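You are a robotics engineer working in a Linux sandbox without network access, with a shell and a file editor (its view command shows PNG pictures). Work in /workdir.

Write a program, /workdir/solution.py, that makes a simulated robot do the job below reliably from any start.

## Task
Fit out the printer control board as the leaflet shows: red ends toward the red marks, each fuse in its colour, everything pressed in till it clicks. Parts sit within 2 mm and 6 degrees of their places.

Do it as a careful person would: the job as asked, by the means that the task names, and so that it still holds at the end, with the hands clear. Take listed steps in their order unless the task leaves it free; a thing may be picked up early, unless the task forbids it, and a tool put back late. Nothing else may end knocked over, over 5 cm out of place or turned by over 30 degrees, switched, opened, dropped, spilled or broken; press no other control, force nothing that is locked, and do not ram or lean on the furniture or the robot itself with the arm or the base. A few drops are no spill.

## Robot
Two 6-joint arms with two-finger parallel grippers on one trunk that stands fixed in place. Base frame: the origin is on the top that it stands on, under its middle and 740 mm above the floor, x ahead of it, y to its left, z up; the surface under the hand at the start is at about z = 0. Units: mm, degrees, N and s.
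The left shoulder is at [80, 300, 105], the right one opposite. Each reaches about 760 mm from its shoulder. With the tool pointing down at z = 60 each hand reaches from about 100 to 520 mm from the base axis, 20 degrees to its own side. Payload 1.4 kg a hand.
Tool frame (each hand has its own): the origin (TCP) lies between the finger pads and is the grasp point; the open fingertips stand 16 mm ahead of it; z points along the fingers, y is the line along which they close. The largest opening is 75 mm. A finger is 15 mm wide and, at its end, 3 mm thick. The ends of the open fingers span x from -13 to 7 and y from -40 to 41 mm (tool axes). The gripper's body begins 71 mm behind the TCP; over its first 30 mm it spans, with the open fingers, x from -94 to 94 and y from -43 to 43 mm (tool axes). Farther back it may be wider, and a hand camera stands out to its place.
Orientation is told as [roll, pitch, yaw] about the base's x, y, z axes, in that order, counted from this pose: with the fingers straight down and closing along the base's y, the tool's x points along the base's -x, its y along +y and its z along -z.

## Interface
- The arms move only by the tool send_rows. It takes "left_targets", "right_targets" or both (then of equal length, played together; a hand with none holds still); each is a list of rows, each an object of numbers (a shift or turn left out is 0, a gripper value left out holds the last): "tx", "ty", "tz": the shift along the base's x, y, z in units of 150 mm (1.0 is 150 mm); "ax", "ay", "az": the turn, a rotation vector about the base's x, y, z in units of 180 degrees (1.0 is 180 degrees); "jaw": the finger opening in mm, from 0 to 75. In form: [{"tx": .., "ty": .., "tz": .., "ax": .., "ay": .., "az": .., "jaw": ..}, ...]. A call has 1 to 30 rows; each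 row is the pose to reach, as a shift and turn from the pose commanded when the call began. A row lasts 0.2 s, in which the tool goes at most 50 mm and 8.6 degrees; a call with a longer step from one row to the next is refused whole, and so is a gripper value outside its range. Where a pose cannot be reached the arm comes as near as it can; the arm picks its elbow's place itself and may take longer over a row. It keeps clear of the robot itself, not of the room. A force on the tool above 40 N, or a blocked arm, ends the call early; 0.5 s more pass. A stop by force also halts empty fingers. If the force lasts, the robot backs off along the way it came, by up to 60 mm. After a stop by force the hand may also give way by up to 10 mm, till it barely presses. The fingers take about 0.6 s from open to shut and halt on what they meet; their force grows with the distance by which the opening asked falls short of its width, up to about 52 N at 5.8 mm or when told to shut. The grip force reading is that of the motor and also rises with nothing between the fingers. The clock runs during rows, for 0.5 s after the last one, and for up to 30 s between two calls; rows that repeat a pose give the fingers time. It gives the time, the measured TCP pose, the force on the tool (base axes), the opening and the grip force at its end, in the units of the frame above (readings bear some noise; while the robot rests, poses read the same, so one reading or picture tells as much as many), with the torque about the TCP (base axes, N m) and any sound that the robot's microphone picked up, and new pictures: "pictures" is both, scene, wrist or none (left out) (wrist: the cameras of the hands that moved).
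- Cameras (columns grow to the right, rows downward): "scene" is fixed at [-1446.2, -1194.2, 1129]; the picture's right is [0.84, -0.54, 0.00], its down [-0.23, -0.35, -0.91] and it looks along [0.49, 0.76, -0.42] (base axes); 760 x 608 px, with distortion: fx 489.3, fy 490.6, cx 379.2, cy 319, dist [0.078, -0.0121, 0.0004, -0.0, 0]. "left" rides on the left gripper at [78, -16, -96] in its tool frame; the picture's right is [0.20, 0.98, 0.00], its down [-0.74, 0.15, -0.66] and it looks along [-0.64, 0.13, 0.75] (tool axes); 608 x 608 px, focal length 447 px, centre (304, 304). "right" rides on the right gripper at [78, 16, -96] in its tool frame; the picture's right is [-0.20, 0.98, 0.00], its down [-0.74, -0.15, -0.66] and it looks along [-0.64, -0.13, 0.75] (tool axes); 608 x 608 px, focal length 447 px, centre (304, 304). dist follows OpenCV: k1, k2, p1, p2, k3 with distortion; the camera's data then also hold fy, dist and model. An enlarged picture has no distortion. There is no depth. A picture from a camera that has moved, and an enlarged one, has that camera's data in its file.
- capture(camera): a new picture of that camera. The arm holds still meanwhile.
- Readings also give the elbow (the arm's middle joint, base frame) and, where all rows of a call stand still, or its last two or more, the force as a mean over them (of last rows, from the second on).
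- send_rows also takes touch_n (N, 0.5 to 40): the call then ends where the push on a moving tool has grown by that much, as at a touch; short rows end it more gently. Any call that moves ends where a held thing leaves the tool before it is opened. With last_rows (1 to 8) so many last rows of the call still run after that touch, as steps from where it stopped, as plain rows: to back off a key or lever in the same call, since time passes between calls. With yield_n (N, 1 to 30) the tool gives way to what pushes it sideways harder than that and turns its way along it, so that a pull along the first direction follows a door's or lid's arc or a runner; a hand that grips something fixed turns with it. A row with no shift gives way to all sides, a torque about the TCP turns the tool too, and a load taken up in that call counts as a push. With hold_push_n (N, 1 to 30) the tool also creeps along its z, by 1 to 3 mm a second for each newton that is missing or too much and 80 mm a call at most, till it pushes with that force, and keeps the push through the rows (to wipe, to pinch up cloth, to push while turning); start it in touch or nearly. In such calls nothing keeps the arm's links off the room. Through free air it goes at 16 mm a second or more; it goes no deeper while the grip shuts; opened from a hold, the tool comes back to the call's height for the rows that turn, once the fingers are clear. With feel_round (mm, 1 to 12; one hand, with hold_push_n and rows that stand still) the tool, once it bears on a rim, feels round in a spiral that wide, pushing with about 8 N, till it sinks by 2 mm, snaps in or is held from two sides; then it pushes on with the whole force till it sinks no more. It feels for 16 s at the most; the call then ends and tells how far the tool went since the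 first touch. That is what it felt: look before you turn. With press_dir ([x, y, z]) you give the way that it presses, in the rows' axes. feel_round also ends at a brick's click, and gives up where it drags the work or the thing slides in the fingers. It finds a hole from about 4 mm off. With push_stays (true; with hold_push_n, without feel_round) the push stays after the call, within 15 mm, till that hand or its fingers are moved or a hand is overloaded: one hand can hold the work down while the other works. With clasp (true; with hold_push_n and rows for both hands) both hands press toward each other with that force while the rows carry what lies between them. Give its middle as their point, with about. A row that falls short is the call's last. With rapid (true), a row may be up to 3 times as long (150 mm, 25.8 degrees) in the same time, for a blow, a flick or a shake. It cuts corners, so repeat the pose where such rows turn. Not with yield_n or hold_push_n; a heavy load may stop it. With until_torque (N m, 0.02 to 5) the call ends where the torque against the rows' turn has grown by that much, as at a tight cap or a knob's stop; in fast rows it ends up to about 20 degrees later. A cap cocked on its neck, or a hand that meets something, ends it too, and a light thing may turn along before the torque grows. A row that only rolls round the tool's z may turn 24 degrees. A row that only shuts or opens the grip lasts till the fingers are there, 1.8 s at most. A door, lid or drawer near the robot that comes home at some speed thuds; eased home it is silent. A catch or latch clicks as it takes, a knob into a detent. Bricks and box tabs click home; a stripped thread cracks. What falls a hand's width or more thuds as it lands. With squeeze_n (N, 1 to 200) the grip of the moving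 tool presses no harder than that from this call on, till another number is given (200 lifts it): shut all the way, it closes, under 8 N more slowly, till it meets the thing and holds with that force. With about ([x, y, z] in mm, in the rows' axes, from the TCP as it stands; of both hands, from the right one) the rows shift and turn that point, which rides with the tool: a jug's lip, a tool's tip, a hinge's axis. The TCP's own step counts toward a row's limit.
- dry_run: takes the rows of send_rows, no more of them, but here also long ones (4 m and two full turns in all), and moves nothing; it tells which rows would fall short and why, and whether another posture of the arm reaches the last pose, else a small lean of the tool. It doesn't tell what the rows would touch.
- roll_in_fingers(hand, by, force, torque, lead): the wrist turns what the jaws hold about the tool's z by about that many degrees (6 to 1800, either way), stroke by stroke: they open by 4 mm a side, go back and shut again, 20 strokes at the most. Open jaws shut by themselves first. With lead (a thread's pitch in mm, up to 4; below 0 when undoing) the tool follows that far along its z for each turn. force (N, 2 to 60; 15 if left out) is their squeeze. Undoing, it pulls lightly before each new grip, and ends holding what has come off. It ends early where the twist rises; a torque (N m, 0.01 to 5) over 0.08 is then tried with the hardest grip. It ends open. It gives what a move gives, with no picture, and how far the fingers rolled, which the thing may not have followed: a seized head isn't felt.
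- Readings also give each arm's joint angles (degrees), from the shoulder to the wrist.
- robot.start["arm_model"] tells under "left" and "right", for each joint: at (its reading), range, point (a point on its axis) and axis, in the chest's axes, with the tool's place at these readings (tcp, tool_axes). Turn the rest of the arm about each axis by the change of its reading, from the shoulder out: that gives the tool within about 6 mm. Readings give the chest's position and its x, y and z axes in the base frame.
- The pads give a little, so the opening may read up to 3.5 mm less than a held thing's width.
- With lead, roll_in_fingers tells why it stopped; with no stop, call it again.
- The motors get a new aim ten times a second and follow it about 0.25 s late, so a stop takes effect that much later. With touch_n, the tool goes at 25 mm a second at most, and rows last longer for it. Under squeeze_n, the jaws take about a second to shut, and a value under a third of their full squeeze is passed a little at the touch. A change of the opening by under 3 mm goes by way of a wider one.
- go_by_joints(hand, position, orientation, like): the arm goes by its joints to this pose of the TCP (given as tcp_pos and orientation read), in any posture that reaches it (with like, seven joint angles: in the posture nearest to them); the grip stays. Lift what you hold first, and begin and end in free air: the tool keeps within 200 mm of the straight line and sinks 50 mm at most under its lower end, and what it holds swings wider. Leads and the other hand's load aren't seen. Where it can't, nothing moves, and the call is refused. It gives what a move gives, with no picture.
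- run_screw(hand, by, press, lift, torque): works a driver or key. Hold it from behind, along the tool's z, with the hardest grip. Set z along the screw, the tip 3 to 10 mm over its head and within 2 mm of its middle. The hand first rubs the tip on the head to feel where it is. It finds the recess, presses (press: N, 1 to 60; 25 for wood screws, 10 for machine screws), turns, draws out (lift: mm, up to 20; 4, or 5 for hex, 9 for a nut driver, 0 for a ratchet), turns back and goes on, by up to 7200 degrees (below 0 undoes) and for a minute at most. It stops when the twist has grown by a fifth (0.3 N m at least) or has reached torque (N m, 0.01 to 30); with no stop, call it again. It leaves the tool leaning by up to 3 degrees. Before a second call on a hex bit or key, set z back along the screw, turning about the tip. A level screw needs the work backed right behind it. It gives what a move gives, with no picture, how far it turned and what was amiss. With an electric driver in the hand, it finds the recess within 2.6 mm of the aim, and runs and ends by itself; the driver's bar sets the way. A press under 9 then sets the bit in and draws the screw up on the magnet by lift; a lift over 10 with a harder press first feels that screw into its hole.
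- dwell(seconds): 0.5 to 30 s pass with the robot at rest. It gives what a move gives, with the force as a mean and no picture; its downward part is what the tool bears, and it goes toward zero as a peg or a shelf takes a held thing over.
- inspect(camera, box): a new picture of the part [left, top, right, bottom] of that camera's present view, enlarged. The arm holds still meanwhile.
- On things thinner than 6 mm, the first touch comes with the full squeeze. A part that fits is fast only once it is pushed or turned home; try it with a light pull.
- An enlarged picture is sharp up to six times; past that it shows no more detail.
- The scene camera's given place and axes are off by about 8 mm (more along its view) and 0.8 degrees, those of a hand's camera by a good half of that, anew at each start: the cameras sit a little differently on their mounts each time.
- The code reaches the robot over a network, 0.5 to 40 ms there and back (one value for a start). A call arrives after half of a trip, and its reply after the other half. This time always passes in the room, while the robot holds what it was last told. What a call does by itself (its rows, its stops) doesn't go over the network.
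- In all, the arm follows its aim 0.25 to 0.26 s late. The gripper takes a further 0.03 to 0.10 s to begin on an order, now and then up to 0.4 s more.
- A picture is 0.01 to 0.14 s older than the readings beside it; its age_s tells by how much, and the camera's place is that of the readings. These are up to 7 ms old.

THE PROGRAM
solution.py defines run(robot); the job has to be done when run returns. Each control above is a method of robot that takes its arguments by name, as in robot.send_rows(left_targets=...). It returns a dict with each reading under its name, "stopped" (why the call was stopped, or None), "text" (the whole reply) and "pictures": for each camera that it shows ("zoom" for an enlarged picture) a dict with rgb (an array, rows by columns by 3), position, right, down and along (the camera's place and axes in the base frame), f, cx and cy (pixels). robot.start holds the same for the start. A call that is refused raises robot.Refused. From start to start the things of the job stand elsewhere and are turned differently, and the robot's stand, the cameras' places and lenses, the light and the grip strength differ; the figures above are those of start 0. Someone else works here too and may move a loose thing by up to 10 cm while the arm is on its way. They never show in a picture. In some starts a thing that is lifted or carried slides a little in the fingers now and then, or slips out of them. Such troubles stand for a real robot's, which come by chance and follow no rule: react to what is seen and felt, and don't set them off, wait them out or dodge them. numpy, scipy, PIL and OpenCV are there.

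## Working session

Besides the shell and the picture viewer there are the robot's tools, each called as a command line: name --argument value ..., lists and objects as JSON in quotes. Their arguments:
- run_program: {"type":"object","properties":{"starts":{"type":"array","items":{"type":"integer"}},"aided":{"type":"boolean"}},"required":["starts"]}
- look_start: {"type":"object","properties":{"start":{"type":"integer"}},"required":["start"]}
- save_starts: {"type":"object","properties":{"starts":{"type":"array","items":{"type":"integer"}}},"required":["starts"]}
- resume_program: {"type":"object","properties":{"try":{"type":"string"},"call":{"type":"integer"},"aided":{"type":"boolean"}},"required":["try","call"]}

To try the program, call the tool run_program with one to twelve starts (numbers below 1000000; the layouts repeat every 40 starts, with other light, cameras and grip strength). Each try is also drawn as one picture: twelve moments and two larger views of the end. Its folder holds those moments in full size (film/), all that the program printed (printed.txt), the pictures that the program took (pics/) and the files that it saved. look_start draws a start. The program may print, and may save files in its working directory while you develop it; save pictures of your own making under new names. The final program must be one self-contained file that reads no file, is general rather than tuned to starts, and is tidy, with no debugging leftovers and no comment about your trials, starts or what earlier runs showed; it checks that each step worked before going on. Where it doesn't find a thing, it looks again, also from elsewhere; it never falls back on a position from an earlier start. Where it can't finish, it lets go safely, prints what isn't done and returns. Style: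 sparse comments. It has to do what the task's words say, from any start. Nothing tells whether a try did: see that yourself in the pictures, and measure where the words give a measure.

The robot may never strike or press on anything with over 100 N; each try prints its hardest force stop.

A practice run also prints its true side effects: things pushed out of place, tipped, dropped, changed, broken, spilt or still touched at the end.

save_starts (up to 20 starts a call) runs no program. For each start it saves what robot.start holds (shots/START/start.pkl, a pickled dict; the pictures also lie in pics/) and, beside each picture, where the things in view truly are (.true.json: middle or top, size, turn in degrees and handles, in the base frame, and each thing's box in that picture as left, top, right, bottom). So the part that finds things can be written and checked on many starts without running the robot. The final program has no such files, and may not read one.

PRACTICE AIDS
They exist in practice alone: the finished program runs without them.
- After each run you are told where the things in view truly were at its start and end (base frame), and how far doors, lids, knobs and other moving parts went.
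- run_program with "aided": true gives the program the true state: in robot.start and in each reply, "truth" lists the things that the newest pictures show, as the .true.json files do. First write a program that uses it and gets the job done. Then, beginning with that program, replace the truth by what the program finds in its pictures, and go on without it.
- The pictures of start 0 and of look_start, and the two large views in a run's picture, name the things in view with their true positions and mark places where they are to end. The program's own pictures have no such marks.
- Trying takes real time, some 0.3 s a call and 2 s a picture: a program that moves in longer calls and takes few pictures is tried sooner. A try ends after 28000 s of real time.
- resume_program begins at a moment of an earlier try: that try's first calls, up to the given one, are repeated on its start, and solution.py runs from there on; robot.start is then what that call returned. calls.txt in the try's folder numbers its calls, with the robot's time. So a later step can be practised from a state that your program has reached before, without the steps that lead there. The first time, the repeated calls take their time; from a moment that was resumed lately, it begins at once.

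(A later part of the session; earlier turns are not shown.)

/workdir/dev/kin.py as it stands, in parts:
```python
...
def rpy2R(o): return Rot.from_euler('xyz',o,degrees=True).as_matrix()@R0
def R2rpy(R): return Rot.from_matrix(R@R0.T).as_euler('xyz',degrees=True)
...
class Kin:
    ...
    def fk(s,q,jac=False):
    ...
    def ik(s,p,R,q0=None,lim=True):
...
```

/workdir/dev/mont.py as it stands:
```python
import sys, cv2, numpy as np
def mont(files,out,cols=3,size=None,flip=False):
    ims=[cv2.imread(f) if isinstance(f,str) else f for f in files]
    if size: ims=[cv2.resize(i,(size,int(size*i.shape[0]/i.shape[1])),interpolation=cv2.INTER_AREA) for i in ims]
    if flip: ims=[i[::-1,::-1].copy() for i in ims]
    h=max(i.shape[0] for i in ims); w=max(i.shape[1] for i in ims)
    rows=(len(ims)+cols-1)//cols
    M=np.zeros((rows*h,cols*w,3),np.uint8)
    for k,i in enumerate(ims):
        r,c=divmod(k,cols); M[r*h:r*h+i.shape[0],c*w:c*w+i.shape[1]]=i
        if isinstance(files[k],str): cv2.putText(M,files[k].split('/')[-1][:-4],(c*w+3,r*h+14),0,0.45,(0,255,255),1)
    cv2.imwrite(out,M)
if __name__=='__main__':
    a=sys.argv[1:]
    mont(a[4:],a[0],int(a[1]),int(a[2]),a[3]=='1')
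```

run_program --starts '[0,1,2,3,5,6,7,8,10,11,12,13]' --aided true

```text
start 0: the program ran to its end; ended at 21 s after 29 calls; force stops 0; side effects: none; picture: runs/011_start0/film.png
truly, at the start (base frame, mm): control board middle [347.0, 66.0, 25.0], turned -2.0 degrees; stepper driver middle [407.0, 178.0, 11.0], turned -31.0 degrees; stepper driver middle [461.0, 245.0, 17.0], turned 98.0 degrees; stepper driver middle [401.0, 357.0, 17.0], turned 124.0 degrees; terminal block middle [272.0, -81.0, 12.0], turned 158.0 degrees; fan bridge middle [418.0, -288.0, 25.0], turned -127.0 degrees; driver tray middle [368.0, 338.0, 7.0], turned -91.0 degrees; fuse tray middle [346.0, -257.0, 7.0], turned -85.0 degrees; control board leaflet middle [616.0, 105.0, 133.0], turned -95.0 degrees; label feeder middle [319.0, -660.0, 38.0], turned -90.0 degrees; shipping label middle [286.0, -660.0, 75.0], turned -90.0 degrees; cable clip packet middle [148.0, -625.0, 13.0], turned -86.0 degrees
truly, at the end (base frame, mm): control board middle [347.0, 66.0, 25.0], turned -2.0 degrees; stepper driver middle [293.0, 252.0, 17.0], turned 161.0 degrees; stepper driver middle [401.0, 357.0, 17.0], turned 124.0 degrees; terminal block middle [272.0, -81.0, 12.0], turned 158.0 degrees; terminal block middle [272.0, -240.0, 18.0], turned -31.0 degrees; fan bridge middle [418.0, -288.0, 25.0], turned -127.0 degrees; driver tray middle [368.0, 338.0, 7.0], turned -91.0 degrees; shipping label middle [286.0, -660.0, 75.0], turned -90.0 degrees; label feeder middle [319.0, -660.0, 38.0], turned -90.0 degrees; fuse tray middle [346.0, -257.0, 7.0], turned -85.0 degrees; cable clip packet middle [148.0, -625.0, 13.0], turned -86.0 degrees; cloth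 tray middle [388.0, 775.0, 13.0], turned -90.0 degrees
truly, parts that move: white carton left top flap turns from 90 (shut) to 0 (open) degrees: 0 at the start, 0 to 0 on the way, 0 at the end

start 1: the program ran to its end; ended at 22 s after 29 calls; force stops 0; side effects: none; picture: runs/011_start1/film.png
truly, at the start (base frame, mm): control board middle [380.0, 180.0, 25.0], turned -16.0 degrees; stepper driver middle [208.0, 345.0, 11.0], turned -66.0 degrees; stepper driver middle [258.0, 324.0, 17.0], turned -179.0 degrees; stepper driver middle [487.0, 425.0, 11.0], turned -137.0 degrees; red fuse middle [340.0, -238.0, 8.0], turned 83.0 degrees; blue fuse middle [171.0, -68.0, 2.0], turned -98.0 degrees; terminal block middle [346.0, -329.0, 12.0], turned 175.0 degrees; terminal block middle [333.0, 30.0, 12.0], turned -127.0 degrees; fan bridge middle [418.0, -247.0, 25.0], turned -91.0 degrees; fuse tray middle [350.0, -140.0, 7.0], turned -90.0 degrees; driver tray middle [348.0, 455.0, 7.0], turned -90.0 degrees; control board leaflet middle [618.0, 160.0, 133.0], turned -90.0 degrees; label feeder middle [319.0, -560.0, 38.0], turned -90.0 degrees; shipping label middle [286.0, -560.0, 75.0], turned -90.0 degrees; cable clip packet middle [148.0, -525.0, 13.0], turned -86.0 degrees; printed house middle [148.0, -620.0, 20.0], turned -96.0 degrees
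truly, at the end (base frame, mm): control board middle [380.0, 180.0, 25.0], turned -16.0 degrees; stepper driver middle [353.0, 555.0, 17.0], turned -34.0 degrees; stepper driver middle [208.0, 345.0, 11.0], turned -66.0 degrees; stepper driver middle [258.0, 324.0, 17.0], turned -179.0 degrees; stepper driver middle [487.0, 425.0, 11.0], turned -137.0 degrees; red fuse middle [340.0, -238.0, 8.0], turned 83.0 degrees; blue fuse middle [171.0, -68.0, 2.0], turned -98.0 degrees; terminal block middle [346.0, -329.0, 12.0], turned 175.0 degrees; terminal block middle [333.0, 30.0, 12.0], turned -127.0 degrees; fan bridge middle [418.0, -247.0, 25.0], turned -91.0 degrees; shipping label middle [286.0, -560.0, 75.0], turned -90.0 degrees; label feeder middle [319.0, -560.0, 38.0], turned -90.0 degrees; driver tray middle [348.0, 455.0, 7.0], turned -90.0 degrees; cable clip packet middle [148.0, -525.0, 13.0], turned -86.0 degrees; control board leaflet middle [618.0, 160.0, 133.0], turned -90.0 degrees; fuse tray middle [350.0, -140.0, 7.0], turned -90.0 degrees

start 2: the program ran to its end; ended at 20 s after 29 calls; force stops 0; side effects: none; picture: runs/011_start2/film.png
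truly, at the start (base frame, mm): control board middle [344.0, 47.0, 25.0], turned 5.0 degrees; stepper driver middle [508.0, 344.0, 11.0], turned 94.0 degrees; stepper driver middle [505.0, 261.0, 11.0], turned -174.0 degrees; wireless module middle [126.0, -158.0, 7.0], turned 21.0 degrees; fan bridge middle [265.0, -442.0, 25.0], turned 65.0 degrees; fuse tray middle [295.0, -268.0, 7.0], turned -88.0 degrees; driver tray middle [253.0, 344.0, 7.0], turned -99.0 degrees; control board leaflet middle [572.0, -15.0, 133.0], turned -91.0 degrees; label feeder middle [269.0, -710.0, 38.0], turned -90.0 degrees; shipping label middle [236.0, -710.0, 75.0], turned -90.0 degrees
truly, at the end (base frame, mm): control board middle [344.0, 47.0, 25.0], turned 5.0 degrees; stepper driver middle [198.0, 149.0, 11.0], turned 143.0 degrees; stepper driver middle [356.0, 453.0, 17.0], turned 180.0 degrees; terminal block middle [231.0, -210.0, 18.0], turned 177.0 degrees; wireless module middle [126.0, -158.0, 7.0], turned 21.0 degrees; fan bridge middle [265.0, -442.0, 25.0], turned 65.0 degrees; driver tray middle [253.0, 344.0, 7.0], turned -99.0 degrees; fuse tray middle [295.0, -268.0, 7.0], turned -88.0 degrees; shipping label middle [236.0, -710.0, 75.0], turned -90.0 degrees; label feeder middle [269.0, -710.0, 38.0], turned -90.0 degrees; cloth tray middle [338.0, 725.0, 13.0], turned -90.0 degrees

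start 3: the program ran to its end; ended at 21 s after 29 calls; force stops 0; side effects: none; picture: runs/011_start3/film.png
truly, at the start (base frame, mm): control board middle [244.0, -56.0, 25.0], turned -35.0 degrees; stepper driver middle [424.0, 357.0, 17.0], turned 97.0 degrees; stepper driver middle [345.0, 354.0, 17.0], turned -91.0 degrees; stepper driver middle [312.0, 216.0, 17.0], turned 1.0 degrees; stepper driver middle [289.0, 273.0, 17.0], turned 25.0 degrees; stepper driver middle [430.0, -17.0, 11.0], turned -45.0 degrees; red fuse middle [394.0, -247.0, 8.0], turned -2.0 degrees; blue fuse middle [486.0, -24.0, 2.0], turned -137.0 degrees; terminal block middle [399.0, -112.0, 12.0], turned 109.0 degrees; terminal block middle [402.0, -168.0, 12.0], turned -139.0 degrees; wireless module middle [165.0, -302.0, 7.0], turned 9.0 degrees; fan bridge middle [389.0, -478.0, 25.0], turned -114.0 degrees; driver tray middle [364.0, 225.0, 7.0], turned -91.0 degrees; fuse tray middle [365.0, -376.0, 7.0], turned -95.0 degrees; control board leaflet middle [616.0, -22.0, 133.0], turned -91.0 degrees; cloth tray middle [388.0, 675.0, 13.0], turned -90.0 degrees
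truly, at the end (base frame, mm): control board middle [244.0, -56.0, 25.0], turned -35.0 degrees; stepper driver middle [424.0, 357.0, 17.0], turned 97.0 degrees; stepper driver middle [345.0, 354.0, 17.0], turned -91.0 degrees; stepper driver middle [312.0, 216.0, 17.0], turned 1.0 degrees; stepper driver middle [289.0, 273.0, 17.0], turned 25.0 degrees; stepper driver middle [430.0, -17.0, 11.0], turned -45.0 degrees; red fuse middle [394.0, -247.0, 8.0], turned -2.0 degrees; blue fuse middle [486.0, -24.0, 2.0], turned -137.0 degrees; terminal block middle [399.0, -112.0, 12.0], turned 109.0 degrees; terminal block middle [402.0, -168.0, 12.0], turned -139.0 degrees; wireless module middle [165.0, -302.0, 7.0], turned 9.0 degrees; fan bridge middle [389.0, -478.0, 25.0], turned -114.0 degrees; fuse tray middle [365.0, -376.0, 7.0], turned -95.0 degrees; driver tray middle [364.0, 225.0, 7.0], turned -91.0 degrees; cloth tray middle [388.0, 675.0, 13.0], turned -90.0 degrees; shipping label middle [286.0, -760.0, 75.0], turned -90.0 degrees

start 5: the program ran to its end; ended at 21 s after 29 calls; force stops 0; side effects: none; picture: runs/011_start5/film.png
truly, at the start (base frame, mm): control board middle [259.0, 42.0, 25.0], turned -31.0 degrees; stepper driver middle [354.0, 338.0, 17.0], turned -117.0 degrees; terminal block middle [327.0, -105.0, 18.0], turned 48.0 degrees; wireless module middle [435.0, -164.0, 13.0], turned 148.0 degrees; fan bridge middle [378.0, -361.0, 25.0], turned 80.0 degrees; driver tray middle [348.0, 355.0, 7.0], turned -90.0 degrees; fuse tray middle [348.0, -235.0, 7.0], turned -90.0 degrees; control board leaflet middle [630.0, 162.0, 133.0], turned -90.0 degrees; label feeder middle [319.0, -660.0, 38.0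], turned -90.0 degrees; shipping label middle [286.0, -660.0, 75.0], turned -90.0 degrees; cable clip packet middle [148.0, -625.0, 13.0], turned -86.0 degrees
truly, at the end (base frame, mm): control board middle [259.0, 42.0, 25.0], turned -31.0 degrees; stepper driver middle [354.0, 338.0, 17.0], turned -117.0 degrees; stepper driver middle [412.0, 543.0, 11.0], turned 0.0 degrees; terminal block middle [327.0, -105.0, 18.0], turned 48.0 degrees; fan bridge middle [378.0, -361.0, 25.0], turned 80.0 degrees; driver tray middle [348.0, 355.0, 7.0], turned -90.0 degrees; shipping label middle [286.0, -660.0, 75.0], turned -90.0 degrees; label feeder middle [319.0, -660.0, 38.0], turned -90.0 degrees; fuse tray middle [348.0, -235.0, 7.0], turned -90.0 degrees; control board leaflet middle [630.0, 162.0, 133.0], turned -90.0 degrees; cable clip packet middle [148.0, -625.0, 13.0], turned -86.0 degrees; cloth tray middle [388.0, 775.0, 13.0], turned -90.0 degrees
truly, parts that move: white carton left top flap turns from 90 (shut) to 0 (open) degrees: 0 at the start, 0 to 0 on the way, 0 at the end

start 6: the program ran to its end; ended at 20 s after 29 calls; force stops 0; side effects: none; picture: runs/011_start6/film.png
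truly, at the start (base frame, mm): control board middle [239.0, 141.0, 25.0], turned -174.0 degrees; stepper driver middle [554.0, 564.0, 11.0], turned 36.0 degrees; blue fuse middle [359.0, -266.0, 8.0], turned -150.0 degrees; terminal block middle [261.0, -11.0, 18.0], turned 0.0 degrees; terminal block middle [111.0, -123.0, 12.0], turned -121.0 degrees; wireless module middle [378.0, -346.0, 7.0], turned -140.0 degrees; fan bridge middle [447.0, 144.0, 22.0], turned 87.0 degrees; driver tray middle [348.0, 455.0, 7.0], turned -90.0 degrees; fuse tray middle [348.0, -135.0, 7.0], turned -90.0 degrees; control board leaflet middle [629.0, 179.0, 133.0], turned -92.0 degrees; label feeder middle [319.0, -560.0, 38.0], turned -90.0 degrees; shipping label middle [286.0, -560.0, 75.0], turned -90.0 degrees; cable clip packet middle [148.0, -525.0, 13.0], turned -86.0 degrees; printed house middle [148.0, -620.0, 20.0], turned -96.0 degrees; printed pulley middle [48.0, -530.0, 13.0], turned -90.0 degrees
truly, at the end (base frame, mm): control board middle [239.0, 141.0, 25.0], turned -174.0 degrees; stepper driver middle [232.0, 275.0, 11.0], turned -70.0 degrees; stepper driver middle [255.0, 492.0, 17.0], turned -123.0 degrees; stepper driver middle [304.0, 640.0, 11.0], turned -64.0 degrees; stepper driver middle [554.0, 564.0, 11.0], turned 36.0 degrees; red fuse middle [253.0, -182.0, 8.0], turned 27.0 degrees; blue fuse middle [359.0, -266.0, 8.0], turned -150.0 degrees; terminal block middle [261.0, -11.0, 18.0], turned 0.0 degrees; terminal block middle [111.0, -123.0, 12.0], turned -121.0 degrees; wireless module middle [378.0, -346.0, 7.0], turned -140.0 degrees; fan bridge middle [447.0, 144.0, 22.0], turned 87.0 degrees; shipping label middle [286.0, -560.0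, 75.0], turned -90.0 degrees; label feeder middle [319.0, -560.0, 38.0], turned -90.0 degrees; driver tray middle [348.0, 455.0, 7.0], turned -90.0 degrees; cable clip packet middle [148.0, -525.0, 13.0], turned -86.0 degrees; control board leaflet middle [629.0, 179.0, 133.0], turned -92.0 degrees

start 7: the program ran to its end; ended at 21 s after 29 calls; force stops 0; side effects: none; picture: runs/011_start7/film.png
truly, at the start (base frame, mm): control board middle [254.0, -161.0, 25.0], turned -156.0 degrees; stepper driver middle [413.0, 121.0, 17.0], turned -178.0 degrees; stepper driver middle [265.0, 174.0, 17.0], turned -174.0 degrees; stepper driver middle [430.0, 210.0, 17.0], turned 113.0 degrees; stepper driver middle [176.0, 14.0, 11.0], turned 139.0 degrees; stepper driver middle [254.0, 65.0, 17.0], turned -158.0 degrees; red fuse middle [470.0, -118.0, 2.0], turned -100.0 degrees; blue fuse middle [344.0, -305.0, 2.0], turned -93.0 degrees; terminal block middle [437.0, -164.0, 12.0], turned 19.0 degrees; terminal block middle [476.0, -255.0, 12.0], turned 57.0 degrees; wireless module middle [323.0, -562.0, 13.0], turned 47.0 degrees; fan bridge middle [235.0, -438.0, 25.0], turned -178.0 degrees; driver tray middle [348.0, 155.0, 7.0], turned -90.0 degrees; fuse tray middle [337.0, -460.0, 7.0], turned -89.0 degrees; control board leaflet middle [607.0, -216.0, 133.0], turned -88.0 degrees; cloth tray middle [388.0, 575.0, 13.0], turned -90.0 degrees
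truly, at the end (base frame, mm): control board middle [254.0, -161.0, 25.0], turned -156.0 degrees; stepper driver middle [413.0, 121.0, 17.0], turned -178.0 degrees; stepper driver middle [265.0, 174.0, 17.0], turned -174.0 degrees; stepper driver middle [430.0, 210.0, 17.0], turned 113.0 degrees; stepper driver middle [176.0, 14.0, 11.0], turned 139.0 degrees; stepper driver middle [254.0, 65.0, 17.0], turned -158.0 degrees; red fuse middle [470.0, -118.0, 2.0], turned -100.0 degrees; blue fuse middle [344.0, -305.0, 2.0], turned -93.0 degrees; terminal block middle [437.0, -164.0, 12.0], turned 19.0 degrees; terminal block middle [476.0, -255.0, 12.0], turned 57.0 degrees; wireless module middle [323.0, -562.0, 13.0], turned 47.0 degrees; fan bridge middle [235.0, -438.0, 25.0], turned -178.0 degrees; fuse tray middle [337.0, -460.0, 7.0], turned -89.0 degrees; cloth tray middle [388.0, 575.0, 13.0], turned -90.0 degrees; control board leaflet middle [607.0, -216.0, 133.0], turned -88.0 degrees; driver tray middle [348.0, 155.0, 7.0], turned -90.0 degrees

start 8: the program ran to its end; ended at 21 s after 29 calls; force stops 0; side effects: none; picture: runs/011_start8/film.png
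truly, at the start (base frame, mm): control board middle [311.0, -57.0, 25.0], turned -89.0 degrees; stepper driver middle [434.0, 351.0, 17.0], turned -164.0 degrees; terminal block middle [208.0, -88.0, 12.0], turned 113.0 degrees; terminal block middle [487.0, -45.0, 12.0], turned 151.0 degrees; wireless module middle [533.0, -339.0, 7.0], turned 62.0 degrees; fan bridge middle [344.0, -373.0, 28.0], turned -106.0 degrees; driver tray middle [341.0, 262.0, 7.0], turned -92.0 degrees; fuse tray middle [296.0, -359.0, 7.0], turned -106.0 degrees; control board leaflet middle [623.0, -76.0, 133.0], turned -91.0 degrees; cloth tray middle [388.0, 675.0, 13.0], turned -90.0 degrees
truly, at the end (base frame, mm): control board middle [311.0, -57.0, 25.0], turned -89.0 degrees; stepper driver middle [434.0, 351.0, 17.0], turned -164.0 degrees; stepper driver middle [252.0, 318.0, 17.0], turned -43.0 degrees; terminal block middle [208.0, -88.0, 12.0], turned 113.0 degrees; terminal block middle [487.0, -45.0, 12.0], turned 151.0 degrees; wireless module middle [533.0, -339.0, 7.0], turned 62.0 degrees; fan bridge middle [344.0, -373.0, 28.0], turned -106.0 degrees; fuse tray middle [296.0, -359.0, 7.0], turned -106.0 degrees; driver tray middle [341.0, 262.0, 7.0], turned -92.0 degrees; cloth tray middle [388.0, 675.0, 13.0], turned -90.0 degrees; shipping label middle [286.0, -760.0, 75.0], turned -90.0 degrees; label feeder middle [319.0, -760.0, 38.0], turned -90.0 degrees

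start 10: the program ran to its end; ended at 21 s after 29 calls; force stops 0; side effects: none; picture: runs/011_start10/film.png
truly, at the start (base frame, mm): control board middle [332.0, 147.0, 25.0], turned -100.0 degrees; red fuse middle [441.0, 231.0, 2.0], turned 35.0 degrees; terminal block middle [330.0, -83.0, 18.0], turned 72.0 degrees; wireless module middle [201.0, -160.0, 7.0], turned 50.0 degrees; fan bridge middle [432.0, -165.0, 28.0], turned -98.0 degrees; driver tray middle [338.0, 439.0, 7.0], turned -83.0 degrees; fuse tray middle [358.0, -138.0, 7.0], turned -93.0 degrees; control board leaflet middle [620.0, 161.0, 133.0], turned -90.0 degrees; label feeder middle [319.0, -560.0, 38.0], turned -90.0 degrees; shipping label middle [286.0, -560.0, 75.0], turned -90.0 degrees; cable clip packet middle [148.0, -525.0, 13.0], turned -86.0 degrees; printed house middle [148.0, -620.0, 20.0], turned -96.0 degrees; printed pulley middle [48.0, -530.0, 13.0], turned -90.0 degrees
truly, at the end (base frame, mm): control board middle [332.0, 147.0, 25.0], turned -100.0 degrees; stepper driver middle [276.0, 386.0, 17.0], turned -133.0 degrees; stepper driver middle [288.0, 609.0, 11.0], turned 92.0 degrees; stepper driver middle [275.0, 432.0, 17.0], turned 130.0 degrees; stepper driver middle [299.0, 512.0, 17.0], turned 13.0 degrees; stepper driver middle [299.0, 318.0, 17.0], turned 150.0 degrees; terminal block middle [330.0, -83.0, 18.0], turned 72.0 degrees; terminal block middle [228.0, 155.0, 12.0], turned 32.0 degrees; wireless module middle [201.0, -160.0, 7.0], turned 50.0 degrees; fan bridge middle [432.0, -165.0, 28.0], turned -98.0 degrees; shipping label middle [286.0, -560.0, 75.0], turned -90.0 degrees; driver tray middle [338.0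, 439.0, 7.0], turned -83.0 degrees; label feeder middle [319.0, -560.0, 38.0], turned -90.0 degrees; cable clip packet middle [148.0, -525.0, 13.0], turned -86.0 degrees; control board leaflet middle [620.0, 161.0, 133.0], turned -90.0 degrees; printed house middle [148.0, -620.0, 20.0], turned -96.0 degrees

start 11: the program ran to its end; ended at 20 s after 29 calls; force stops 0; side effects: none; picture: runs/011_start11/film.png
truly, at the start (base frame, mm): control board middle [214.0, 51.0, 25.0], turned -92.0 degrees; stepper driver middle [556.0, 411.0, 11.0], turned 61.0 degrees; stepper driver middle [429.0, 43.0, 11.0], turned 96.0 degrees; stepper driver middle [543.0, 350.0, 11.0], turned -133.0 degrees; stepper driver middle [345.0, 216.0, 17.0], turned 18.0 degrees; red fuse middle [360.0, 96.0, 2.0], turned -179.0 degrees; blue fuse middle [121.0, -176.0, 2.0], turned -50.0 degrees; terminal block middle [488.0, -70.0, 12.0], turned 51.0 degrees; terminal block middle [330.0, -133.0, 18.0], turned -105.0 degrees; wireless module middle [432.0, -40.0, 7.0], turned 50.0 degrees; fan bridge middle [447.0, -298.0, 25.0], turned -23.0 degrees; fuse tray middle [348.0, -235.0, 7.0], turned -90.0 degrees; driver tray middle [329.0, 340.0, 7.0], turned -86.0 degrees; control board leaflet middle [626.0, 98.0, 133.0], turned -88.0 degrees; label feeder middle [319.0, -660.0, 38.0], turned -90.0 degrees; shipping label middle [286.0, -660.0, 75.0], turned -90.0 degrees
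truly, at the end (base frame, mm): control board middle [214.0, 51.0, 25.0], turned -92.0 degrees; stepper driver middle [431.0, 543.0, 11.0], turned 107.0 degrees; stepper driver middle [556.0, 411.0, 11.0], turned 61.0 degrees; stepper driver middle [429.0, 43.0, 11.0], turned 96.0 degrees; stepper driver middle [543.0, 350.0, 11.0], turned -133.0 degrees; stepper driver middle [345.0, 216.0, 17.0], turned 18.0 degrees; red fuse middle [360.0, 96.0, 2.0], turned -179.0 degrees; blue fuse middle [121.0, -176.0, 2.0], turned -50.0 degrees; terminal block middle [488.0, -70.0, 12.0], turned 51.0 degrees; terminal block middle [330.0, -133.0, 18.0], turned -105.0 degrees; wireless module middle [432.0, -40.0, 7.0], turned 50.0 degrees; fan bridge middle [447.0, -298.0, 25.0], turned -23.0 degrees; driver tray middle [329.0, 340.0, 7.0], turned -86.0 degrees; shipping label middle [286.0, -660.0, 75.0], turned -90.0 degrees; label feeder middle [319.0, -660.0, 38.0], turned -90.0 degrees; fuse tray middle [348.0, -235.0, 7.0], turned -90.0 degrees

start 12: the program ran to its end; ended at 19 s after 28 calls; force stops 0; side effects: none; picture: runs/011_start12/film.png
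truly, at the start (base frame, mm): control board middle [241.0, -19.0, 25.0], turned -24.0 degrees; stepper driver middle [292.0, 386.0, 17.0], turned 139.0 degrees; stepper driver middle [364.0, 197.0, 17.0], turned -117.0 degrees; stepper driver middle [299.0, 117.0, 11.0], turned 163.0 degrees; stepper driver middle [502.0, 344.0, 11.0], turned 49.0 degrees; stepper driver middle [326.0, 347.0, 17.0], turned -64.0 degrees; red fuse middle [348.0, -236.0, 8.0], turned -21.0 degrees; blue fuse middle [426.0, -280.0, 2.0], turned 59.0 degrees; terminal block middle [225.0, -311.0, 18.0], turned 41.0 degrees; terminal block middle [106.0, -478.0, 12.0], turned 95.0 degrees; wireless module middle [339.0, -280.0, 13.0], turned 42.0 degrees; fan bridge middle [380.0, -383.0, 25.0], turned -25.0 degrees; fuse tray middle [298.0, -285.0, 7.0], turned -90.0 degrees; driver tray middle [278.0, 306.0, 7.0], turned -94.0 degrees; control board leaflet middle [527.0, -27.0, 133.0], turned -91.0 degrees; label feeder middle [269.0, -710.0, 38.0], turned -90.0 degrees
truly, at the end (base frame, mm): control board middle [241.0, -19.0, 25.0], turned -24.0 degrees; stepper driver middle [292.0, 386.0, 17.0], turned 139.0 degrees; stepper driver middle [364.0, 197.0, 17.0], turned -117.0 degrees; stepper driver middle [299.0, 117.0, 11.0], turned 163.0 degrees; stepper driver middle [502.0, 344.0, 11.0], turned 49.0 degrees; stepper driver middle [326.0, 347.0, 17.0], turned -64.0 degrees; red fuse middle [348.0, -236.0, 8.0], turned -21.0 degrees; blue fuse middle [426.0, -280.0, 2.0], turned 59.0 degrees; terminal block middle [225.0, -311.0, 18.0], turned 41.0 degrees; terminal block middle [106.0, -478.0, 12.0], turned 95.0 degrees; wireless module middle [339.0, -280.0, 13.0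], turned 42.0 degrees; fan bridge middle [380.0, -383.0, 25.0], turned -25.0 degrees; driver tray middle [278.0, 306.0, 7.0], turned -94.0 degrees; fuse tray middle [298.0, -285.0, 7.0], turned -90.0 degrees; shipping label middle [236.0, -710.0, 75.0], turned -90.0 degrees; label feeder middle [269.0, -710.0, 38.0], turned -90.0 degrees
refused right [-25, -20, 100, 85, 118, -110]

start 13: the program ran to its end; ended at 21 s after 29 calls; force stops 0; side effects: none; picture: runs/011_start13/film.png
truly, at the start (base frame, mm): control board middle [238.0, -6.0, 25.0], turned -33.0 degrees; stepper driver middle [548.0, 354.0, 11.0], turned 145.0 degrees; stepper driver middle [372.0, 318.0, 17.0], turned -173.0 degrees; stepper driver middle [340.0, 392.0, 17.0], turned 2.0 degrees; terminal block middle [257.0, -289.0, 18.0], turned 100.0 degrees; wireless module middle [504.0, -227.0, 7.0], turned 114.0 degrees; fan bridge middle [367.0, -375.0, 25.0], turned -91.0 degrees; driver tray middle [356.0, 286.0, 7.0], turned -95.0 degrees; fuse tray middle [348.0, -285.0, 7.0], turned -90.0 degrees; control board leaflet middle [611.0, 57.0, 133.0], turned -91.0 degrees; label feeder middle [319.0, -710.0, 38.0], turned -90.0 degrees; shipping label middle [286.0, -710.0, 75.0], turned -90.0 degrees; cloth tray middle [388.0, 725.0, 13.0], turned -90.0 degrees
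truly, at the end (base frame, mm): control board middle [238.0, -6.0, 25.0], turned -33.0 degrees; stepper driver middle [548.0, 354.0, 11.0], turned 145.0 degrees; stepper driver middle [372.0, 318.0, 17.0], turned -173.0 degrees; stepper driver middle [293.0, 389.0, 17.0], turned -108.0 degrees; stepper driver middle [340.0, 392.0, 17.0], turned 2.0 degrees; red fuse middle [226.0, -235.0, 2.0], turned -154.0 degrees; terminal block middle [257.0, -289.0, 18.0], turned 100.0 degrees; fan bridge middle [367.0, -375.0, 25.0], turned -91.0 degrees; driver tray middle [356.0, 286.0, 7.0], turned -95.0 degrees; fuse tray middle [348.0, -285.0, 7.0], turned -90.0 degrees; shipping label middle [286.0, -710.0, 75.0], turned -90.0 degrees; label feeder middle [319.0, -710.0, 38.0], turned -90.0 degrees; cloth tray middle [388.0, 725.0, 13.0], turned -90.0 degrees
```

```bash
cd /workdir; cat > dev/geo_run.py <<'EOF'
import json
def run(robot):
    L=[]; TR={}
    K={h:Kin(robot.start['arm_model'][h]) for h in ('left','right')}
    def note(r):
        for t in r.get('truth') or []:
            TR[(t['name'],tuple(t.get('centre',())))]=t
    def go(h,q):
        q=list(map(float,q)); p,R=K[h].fk(q)
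        try: return robot.go_by_joints(hand=h,position=p.tolist(),orientation=R2rpy(R).tolist(),like=[q[0],q[1],0]+q[2:])
        except robot.Refused as e: print('refused',h,np.round(q))
    def shot(h,r,tag,p=None,s=None):
        c=robot.capture(camera=h); note(c); c=c['pictures'][h]
        st={k:v for k,v in r.items() if k not in('pictures','truth','text')}
        if p is None: L.append((tag,h,st,c)); return
        for pp in np.atleast_2d(p):
            d=np.array(pp)-c['position']; z=d@c['along']
            u=c['cx']+c['f']*(d@c['right'])/z; v=c['cy']+c['f']*(d@c['down'])/z
            w=min(300,c['f']*s/z/2); u=np.clip(u,w,608-w); v=np.clip(v,w,608-w)
            L.append((tag,h,st,robot.inspect(camera=h,box=[int(u-w),int(v-w),int(u-w)+int(2*w),int(v-w)+int(2*w)])['pictures']['zoom']))
    def view(h,p,yaw,pitch,up,tag,s,pts=None):
        R=rpy2R([0,pitch,yaw]); t=np.array(p)+R@np.array([-8,0,-up*0.2])+[0,0,up]
        if pitch<-20: t=np.array(p)+R@np.array([-25,0,-60])+[0,0,25]
        b=np.degrees(np.arctan2(t[1]-K[h].pt[0][1],t[0]-60))*(-1 if h=='left' else 1)
        q,e=K[h].ik(t,R,[b,15,95,60,90,0])
        if e>1: return False
        q2,e=K[h].ik(t+[0,0,50],R,q)
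        if not go(h,q2): return False
        r=go(h,q)
        if r: shot(h,r,tag,p if pts is None else pts,s)
        go(h,q2); return True
    robot.send_rows(left_targets=[dict(jaw=75,tz=.1*i,tx=-.2*i,ay=-.03*i) for i in (1,2,3)],right_targets=[dict(jaw=75,tz=.1*i,tx=-.2*i,ay=-.03*i) for i in (1,2,3)])
    h='left'
    B=np.array([347,66,38.])
    for dx in (-70,0,70):
        for yaw,pitch in ((-20,0),(-100,0),(45,0),(-80,-35)):
            p=B+[dx,0,0]; view(h,p,yaw,pitch,70,'board',85,[p+[0,27,0],p-[0,27,0]])
    view(h,B+[-30,0,0],-20,-10,140,'boardall',400); view(h,B,-90,-10,140,'boardall',400)
    for yaw,pitch in ((0,0),(70,0),(-70,0),(-20,-40),(40,-40),(-60,-40)): view(h,[401,357,17],yaw,pitch,55,'driver',55)
    for yaw,pitch in ((-70,0),(-20,0),(-130,0),(-70,-40),(-30,-40)): view(h,[171,-15,2],yaw,pitch,55,'fuse',55)
    go(h,[-45,-5,87,85,55,90])
    h='right'
    for yaw,pitch in ((0,0),(70,0),(-70,0),(20,-40),(-40,-40),(80,-40)):
        view(h,[272,-240,18],yaw,pitch,55,'term',55); view(h,[343,-128,13],yaw+30,pitch,55,'wifi',55)
    for yaw,pitch in ((0,0),(-40,-10),(-40,-45),(40,-40)): view(h,[418,-288,40],yaw,pitch,90,'bridge',110,[[418,-288,40],[367,-356,25],[469,-220,25]])
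    pickle.dump(L,open('geo.pkl','wb')); print([l[0] for l in L])
EOF
(sed -n '1,/^if __name__/p' dev/kin.py | head -n -1; cat dev/geo_run.py) > solution.py
```

```text
(no output)
```

run_program --starts '[0]' --aided true

```text
start 0: the program ran to its end; ended at 110 s after 190 calls; force stops 0; side effects: none; picture: runs/012_start0/film.png
truly, at the start (base frame, mm): control board middle [347.0, 66.0, 25.0], turned -2.0 degrees; stepper driver middle [407.0, 178.0, 11.0], turned -31.0 degrees; stepper driver middle [461.0, 245.0, 17.0], turned 98.0 degrees; stepper driver middle [401.0, 357.0, 17.0], turned 124.0 degrees; terminal block middle [272.0, -81.0, 12.0], turned 158.0 degrees; fan bridge middle [418.0, -288.0, 25.0], turned -127.0 degrees; driver tray middle [368.0, 338.0, 7.0], turned -91.0 degrees; fuse tray middle [346.0, -257.0, 7.0], turned -85.0 degrees; control board leaflet middle [616.0, 105.0, 133.0], turned -95.0 degrees; label feeder middle [319.0, -660.0, 38.0], turned -90.0 degrees; shipping label middle [286.0, -660.0, 75.0], turned -90.0 degrees; cable clip packet middle [148.0, -625.0, 13.0], turned -86.0 degrees
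truly, at the end (base frame, mm): control board middle [347.0, 66.0, 25.0], turned -2.0 degrees; red fuse middle [394.0, -65.0, 2.0], turned -139.0 degrees; blue fuse middle [171.0, -15.0, 2.0], turned -26.0 degrees; terminal block middle [272.0, -81.0, 12.0], turned 158.0 degrees; terminal block middle [272.0, -240.0, 18.0], turned -31.0 degrees; wireless module middle [343.0, -128.0, 13.0], turned -96.0 degrees; fan bridge middle [418.0, -288.0, 25.0], turned -127.0 degrees; fuse tray middle [346.0, -257.0, 7.0], turned -85.0 degrees; driver tray middle [368.0, 338.0, 7.0], turned -91.0 degrees; shipping label middle [286.0, -660.0, 75.0], turned -90.0 degrees; label feeder middle [319.0, -660.0, 38.0], turned -90.0 degrees; cable clip packet middle [148.0, -625.0, 13.0], turned -86.0 degrees; control board leaflet middle [616.0, 105.0, 133.0], turned -95.0 degrees
refused right [ 13. -46. 143.  43.  85.  -6.]
['board', 'board', 'board', 'board', 'board', 'board', 'board', 'board', 'board', 'board', 'board', 'board', 'board', 'board', 'board', 'board', 'board', 'board', 'driver', 'driver', 'driver', 'driver', 'driver', 'driver', 'fuse', 'fuse', 'fuse', 'fuse', 'fuse', 'term', 'wifi', 'term', 'wifi', 'term', 'wifi', 'wifi', 'term', 'wifi', 'term', 'wifi', 'bridge', 'bridge', 'bridge', 'bridge', 'bridge', 'bridge', 'bridge', 'bridge', 'bridge']
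```

```bash
cd /workdir/dev; python3 -c "
import pickle,cv2
from mont import mont
L=pickle.load(open('../runs/012_start0/geo.pkl','rb'))
im=lambda t:[l[3]['rgb'][::-1,::-1,::-1].copy() for l in L if l[0] in t]
mont(im(['board'])[:12],'/tmp/m.png',4,400)
mont(im(['driver','fuse']),'/tmp/m2.png',4,400)
mont(im(['term'])+im(['wifi']),'/tmp/m3.png',4,400)
mont(im(['bridge']),'/tmp/m4.png',3,400)
"
```

```text
(no output)
```

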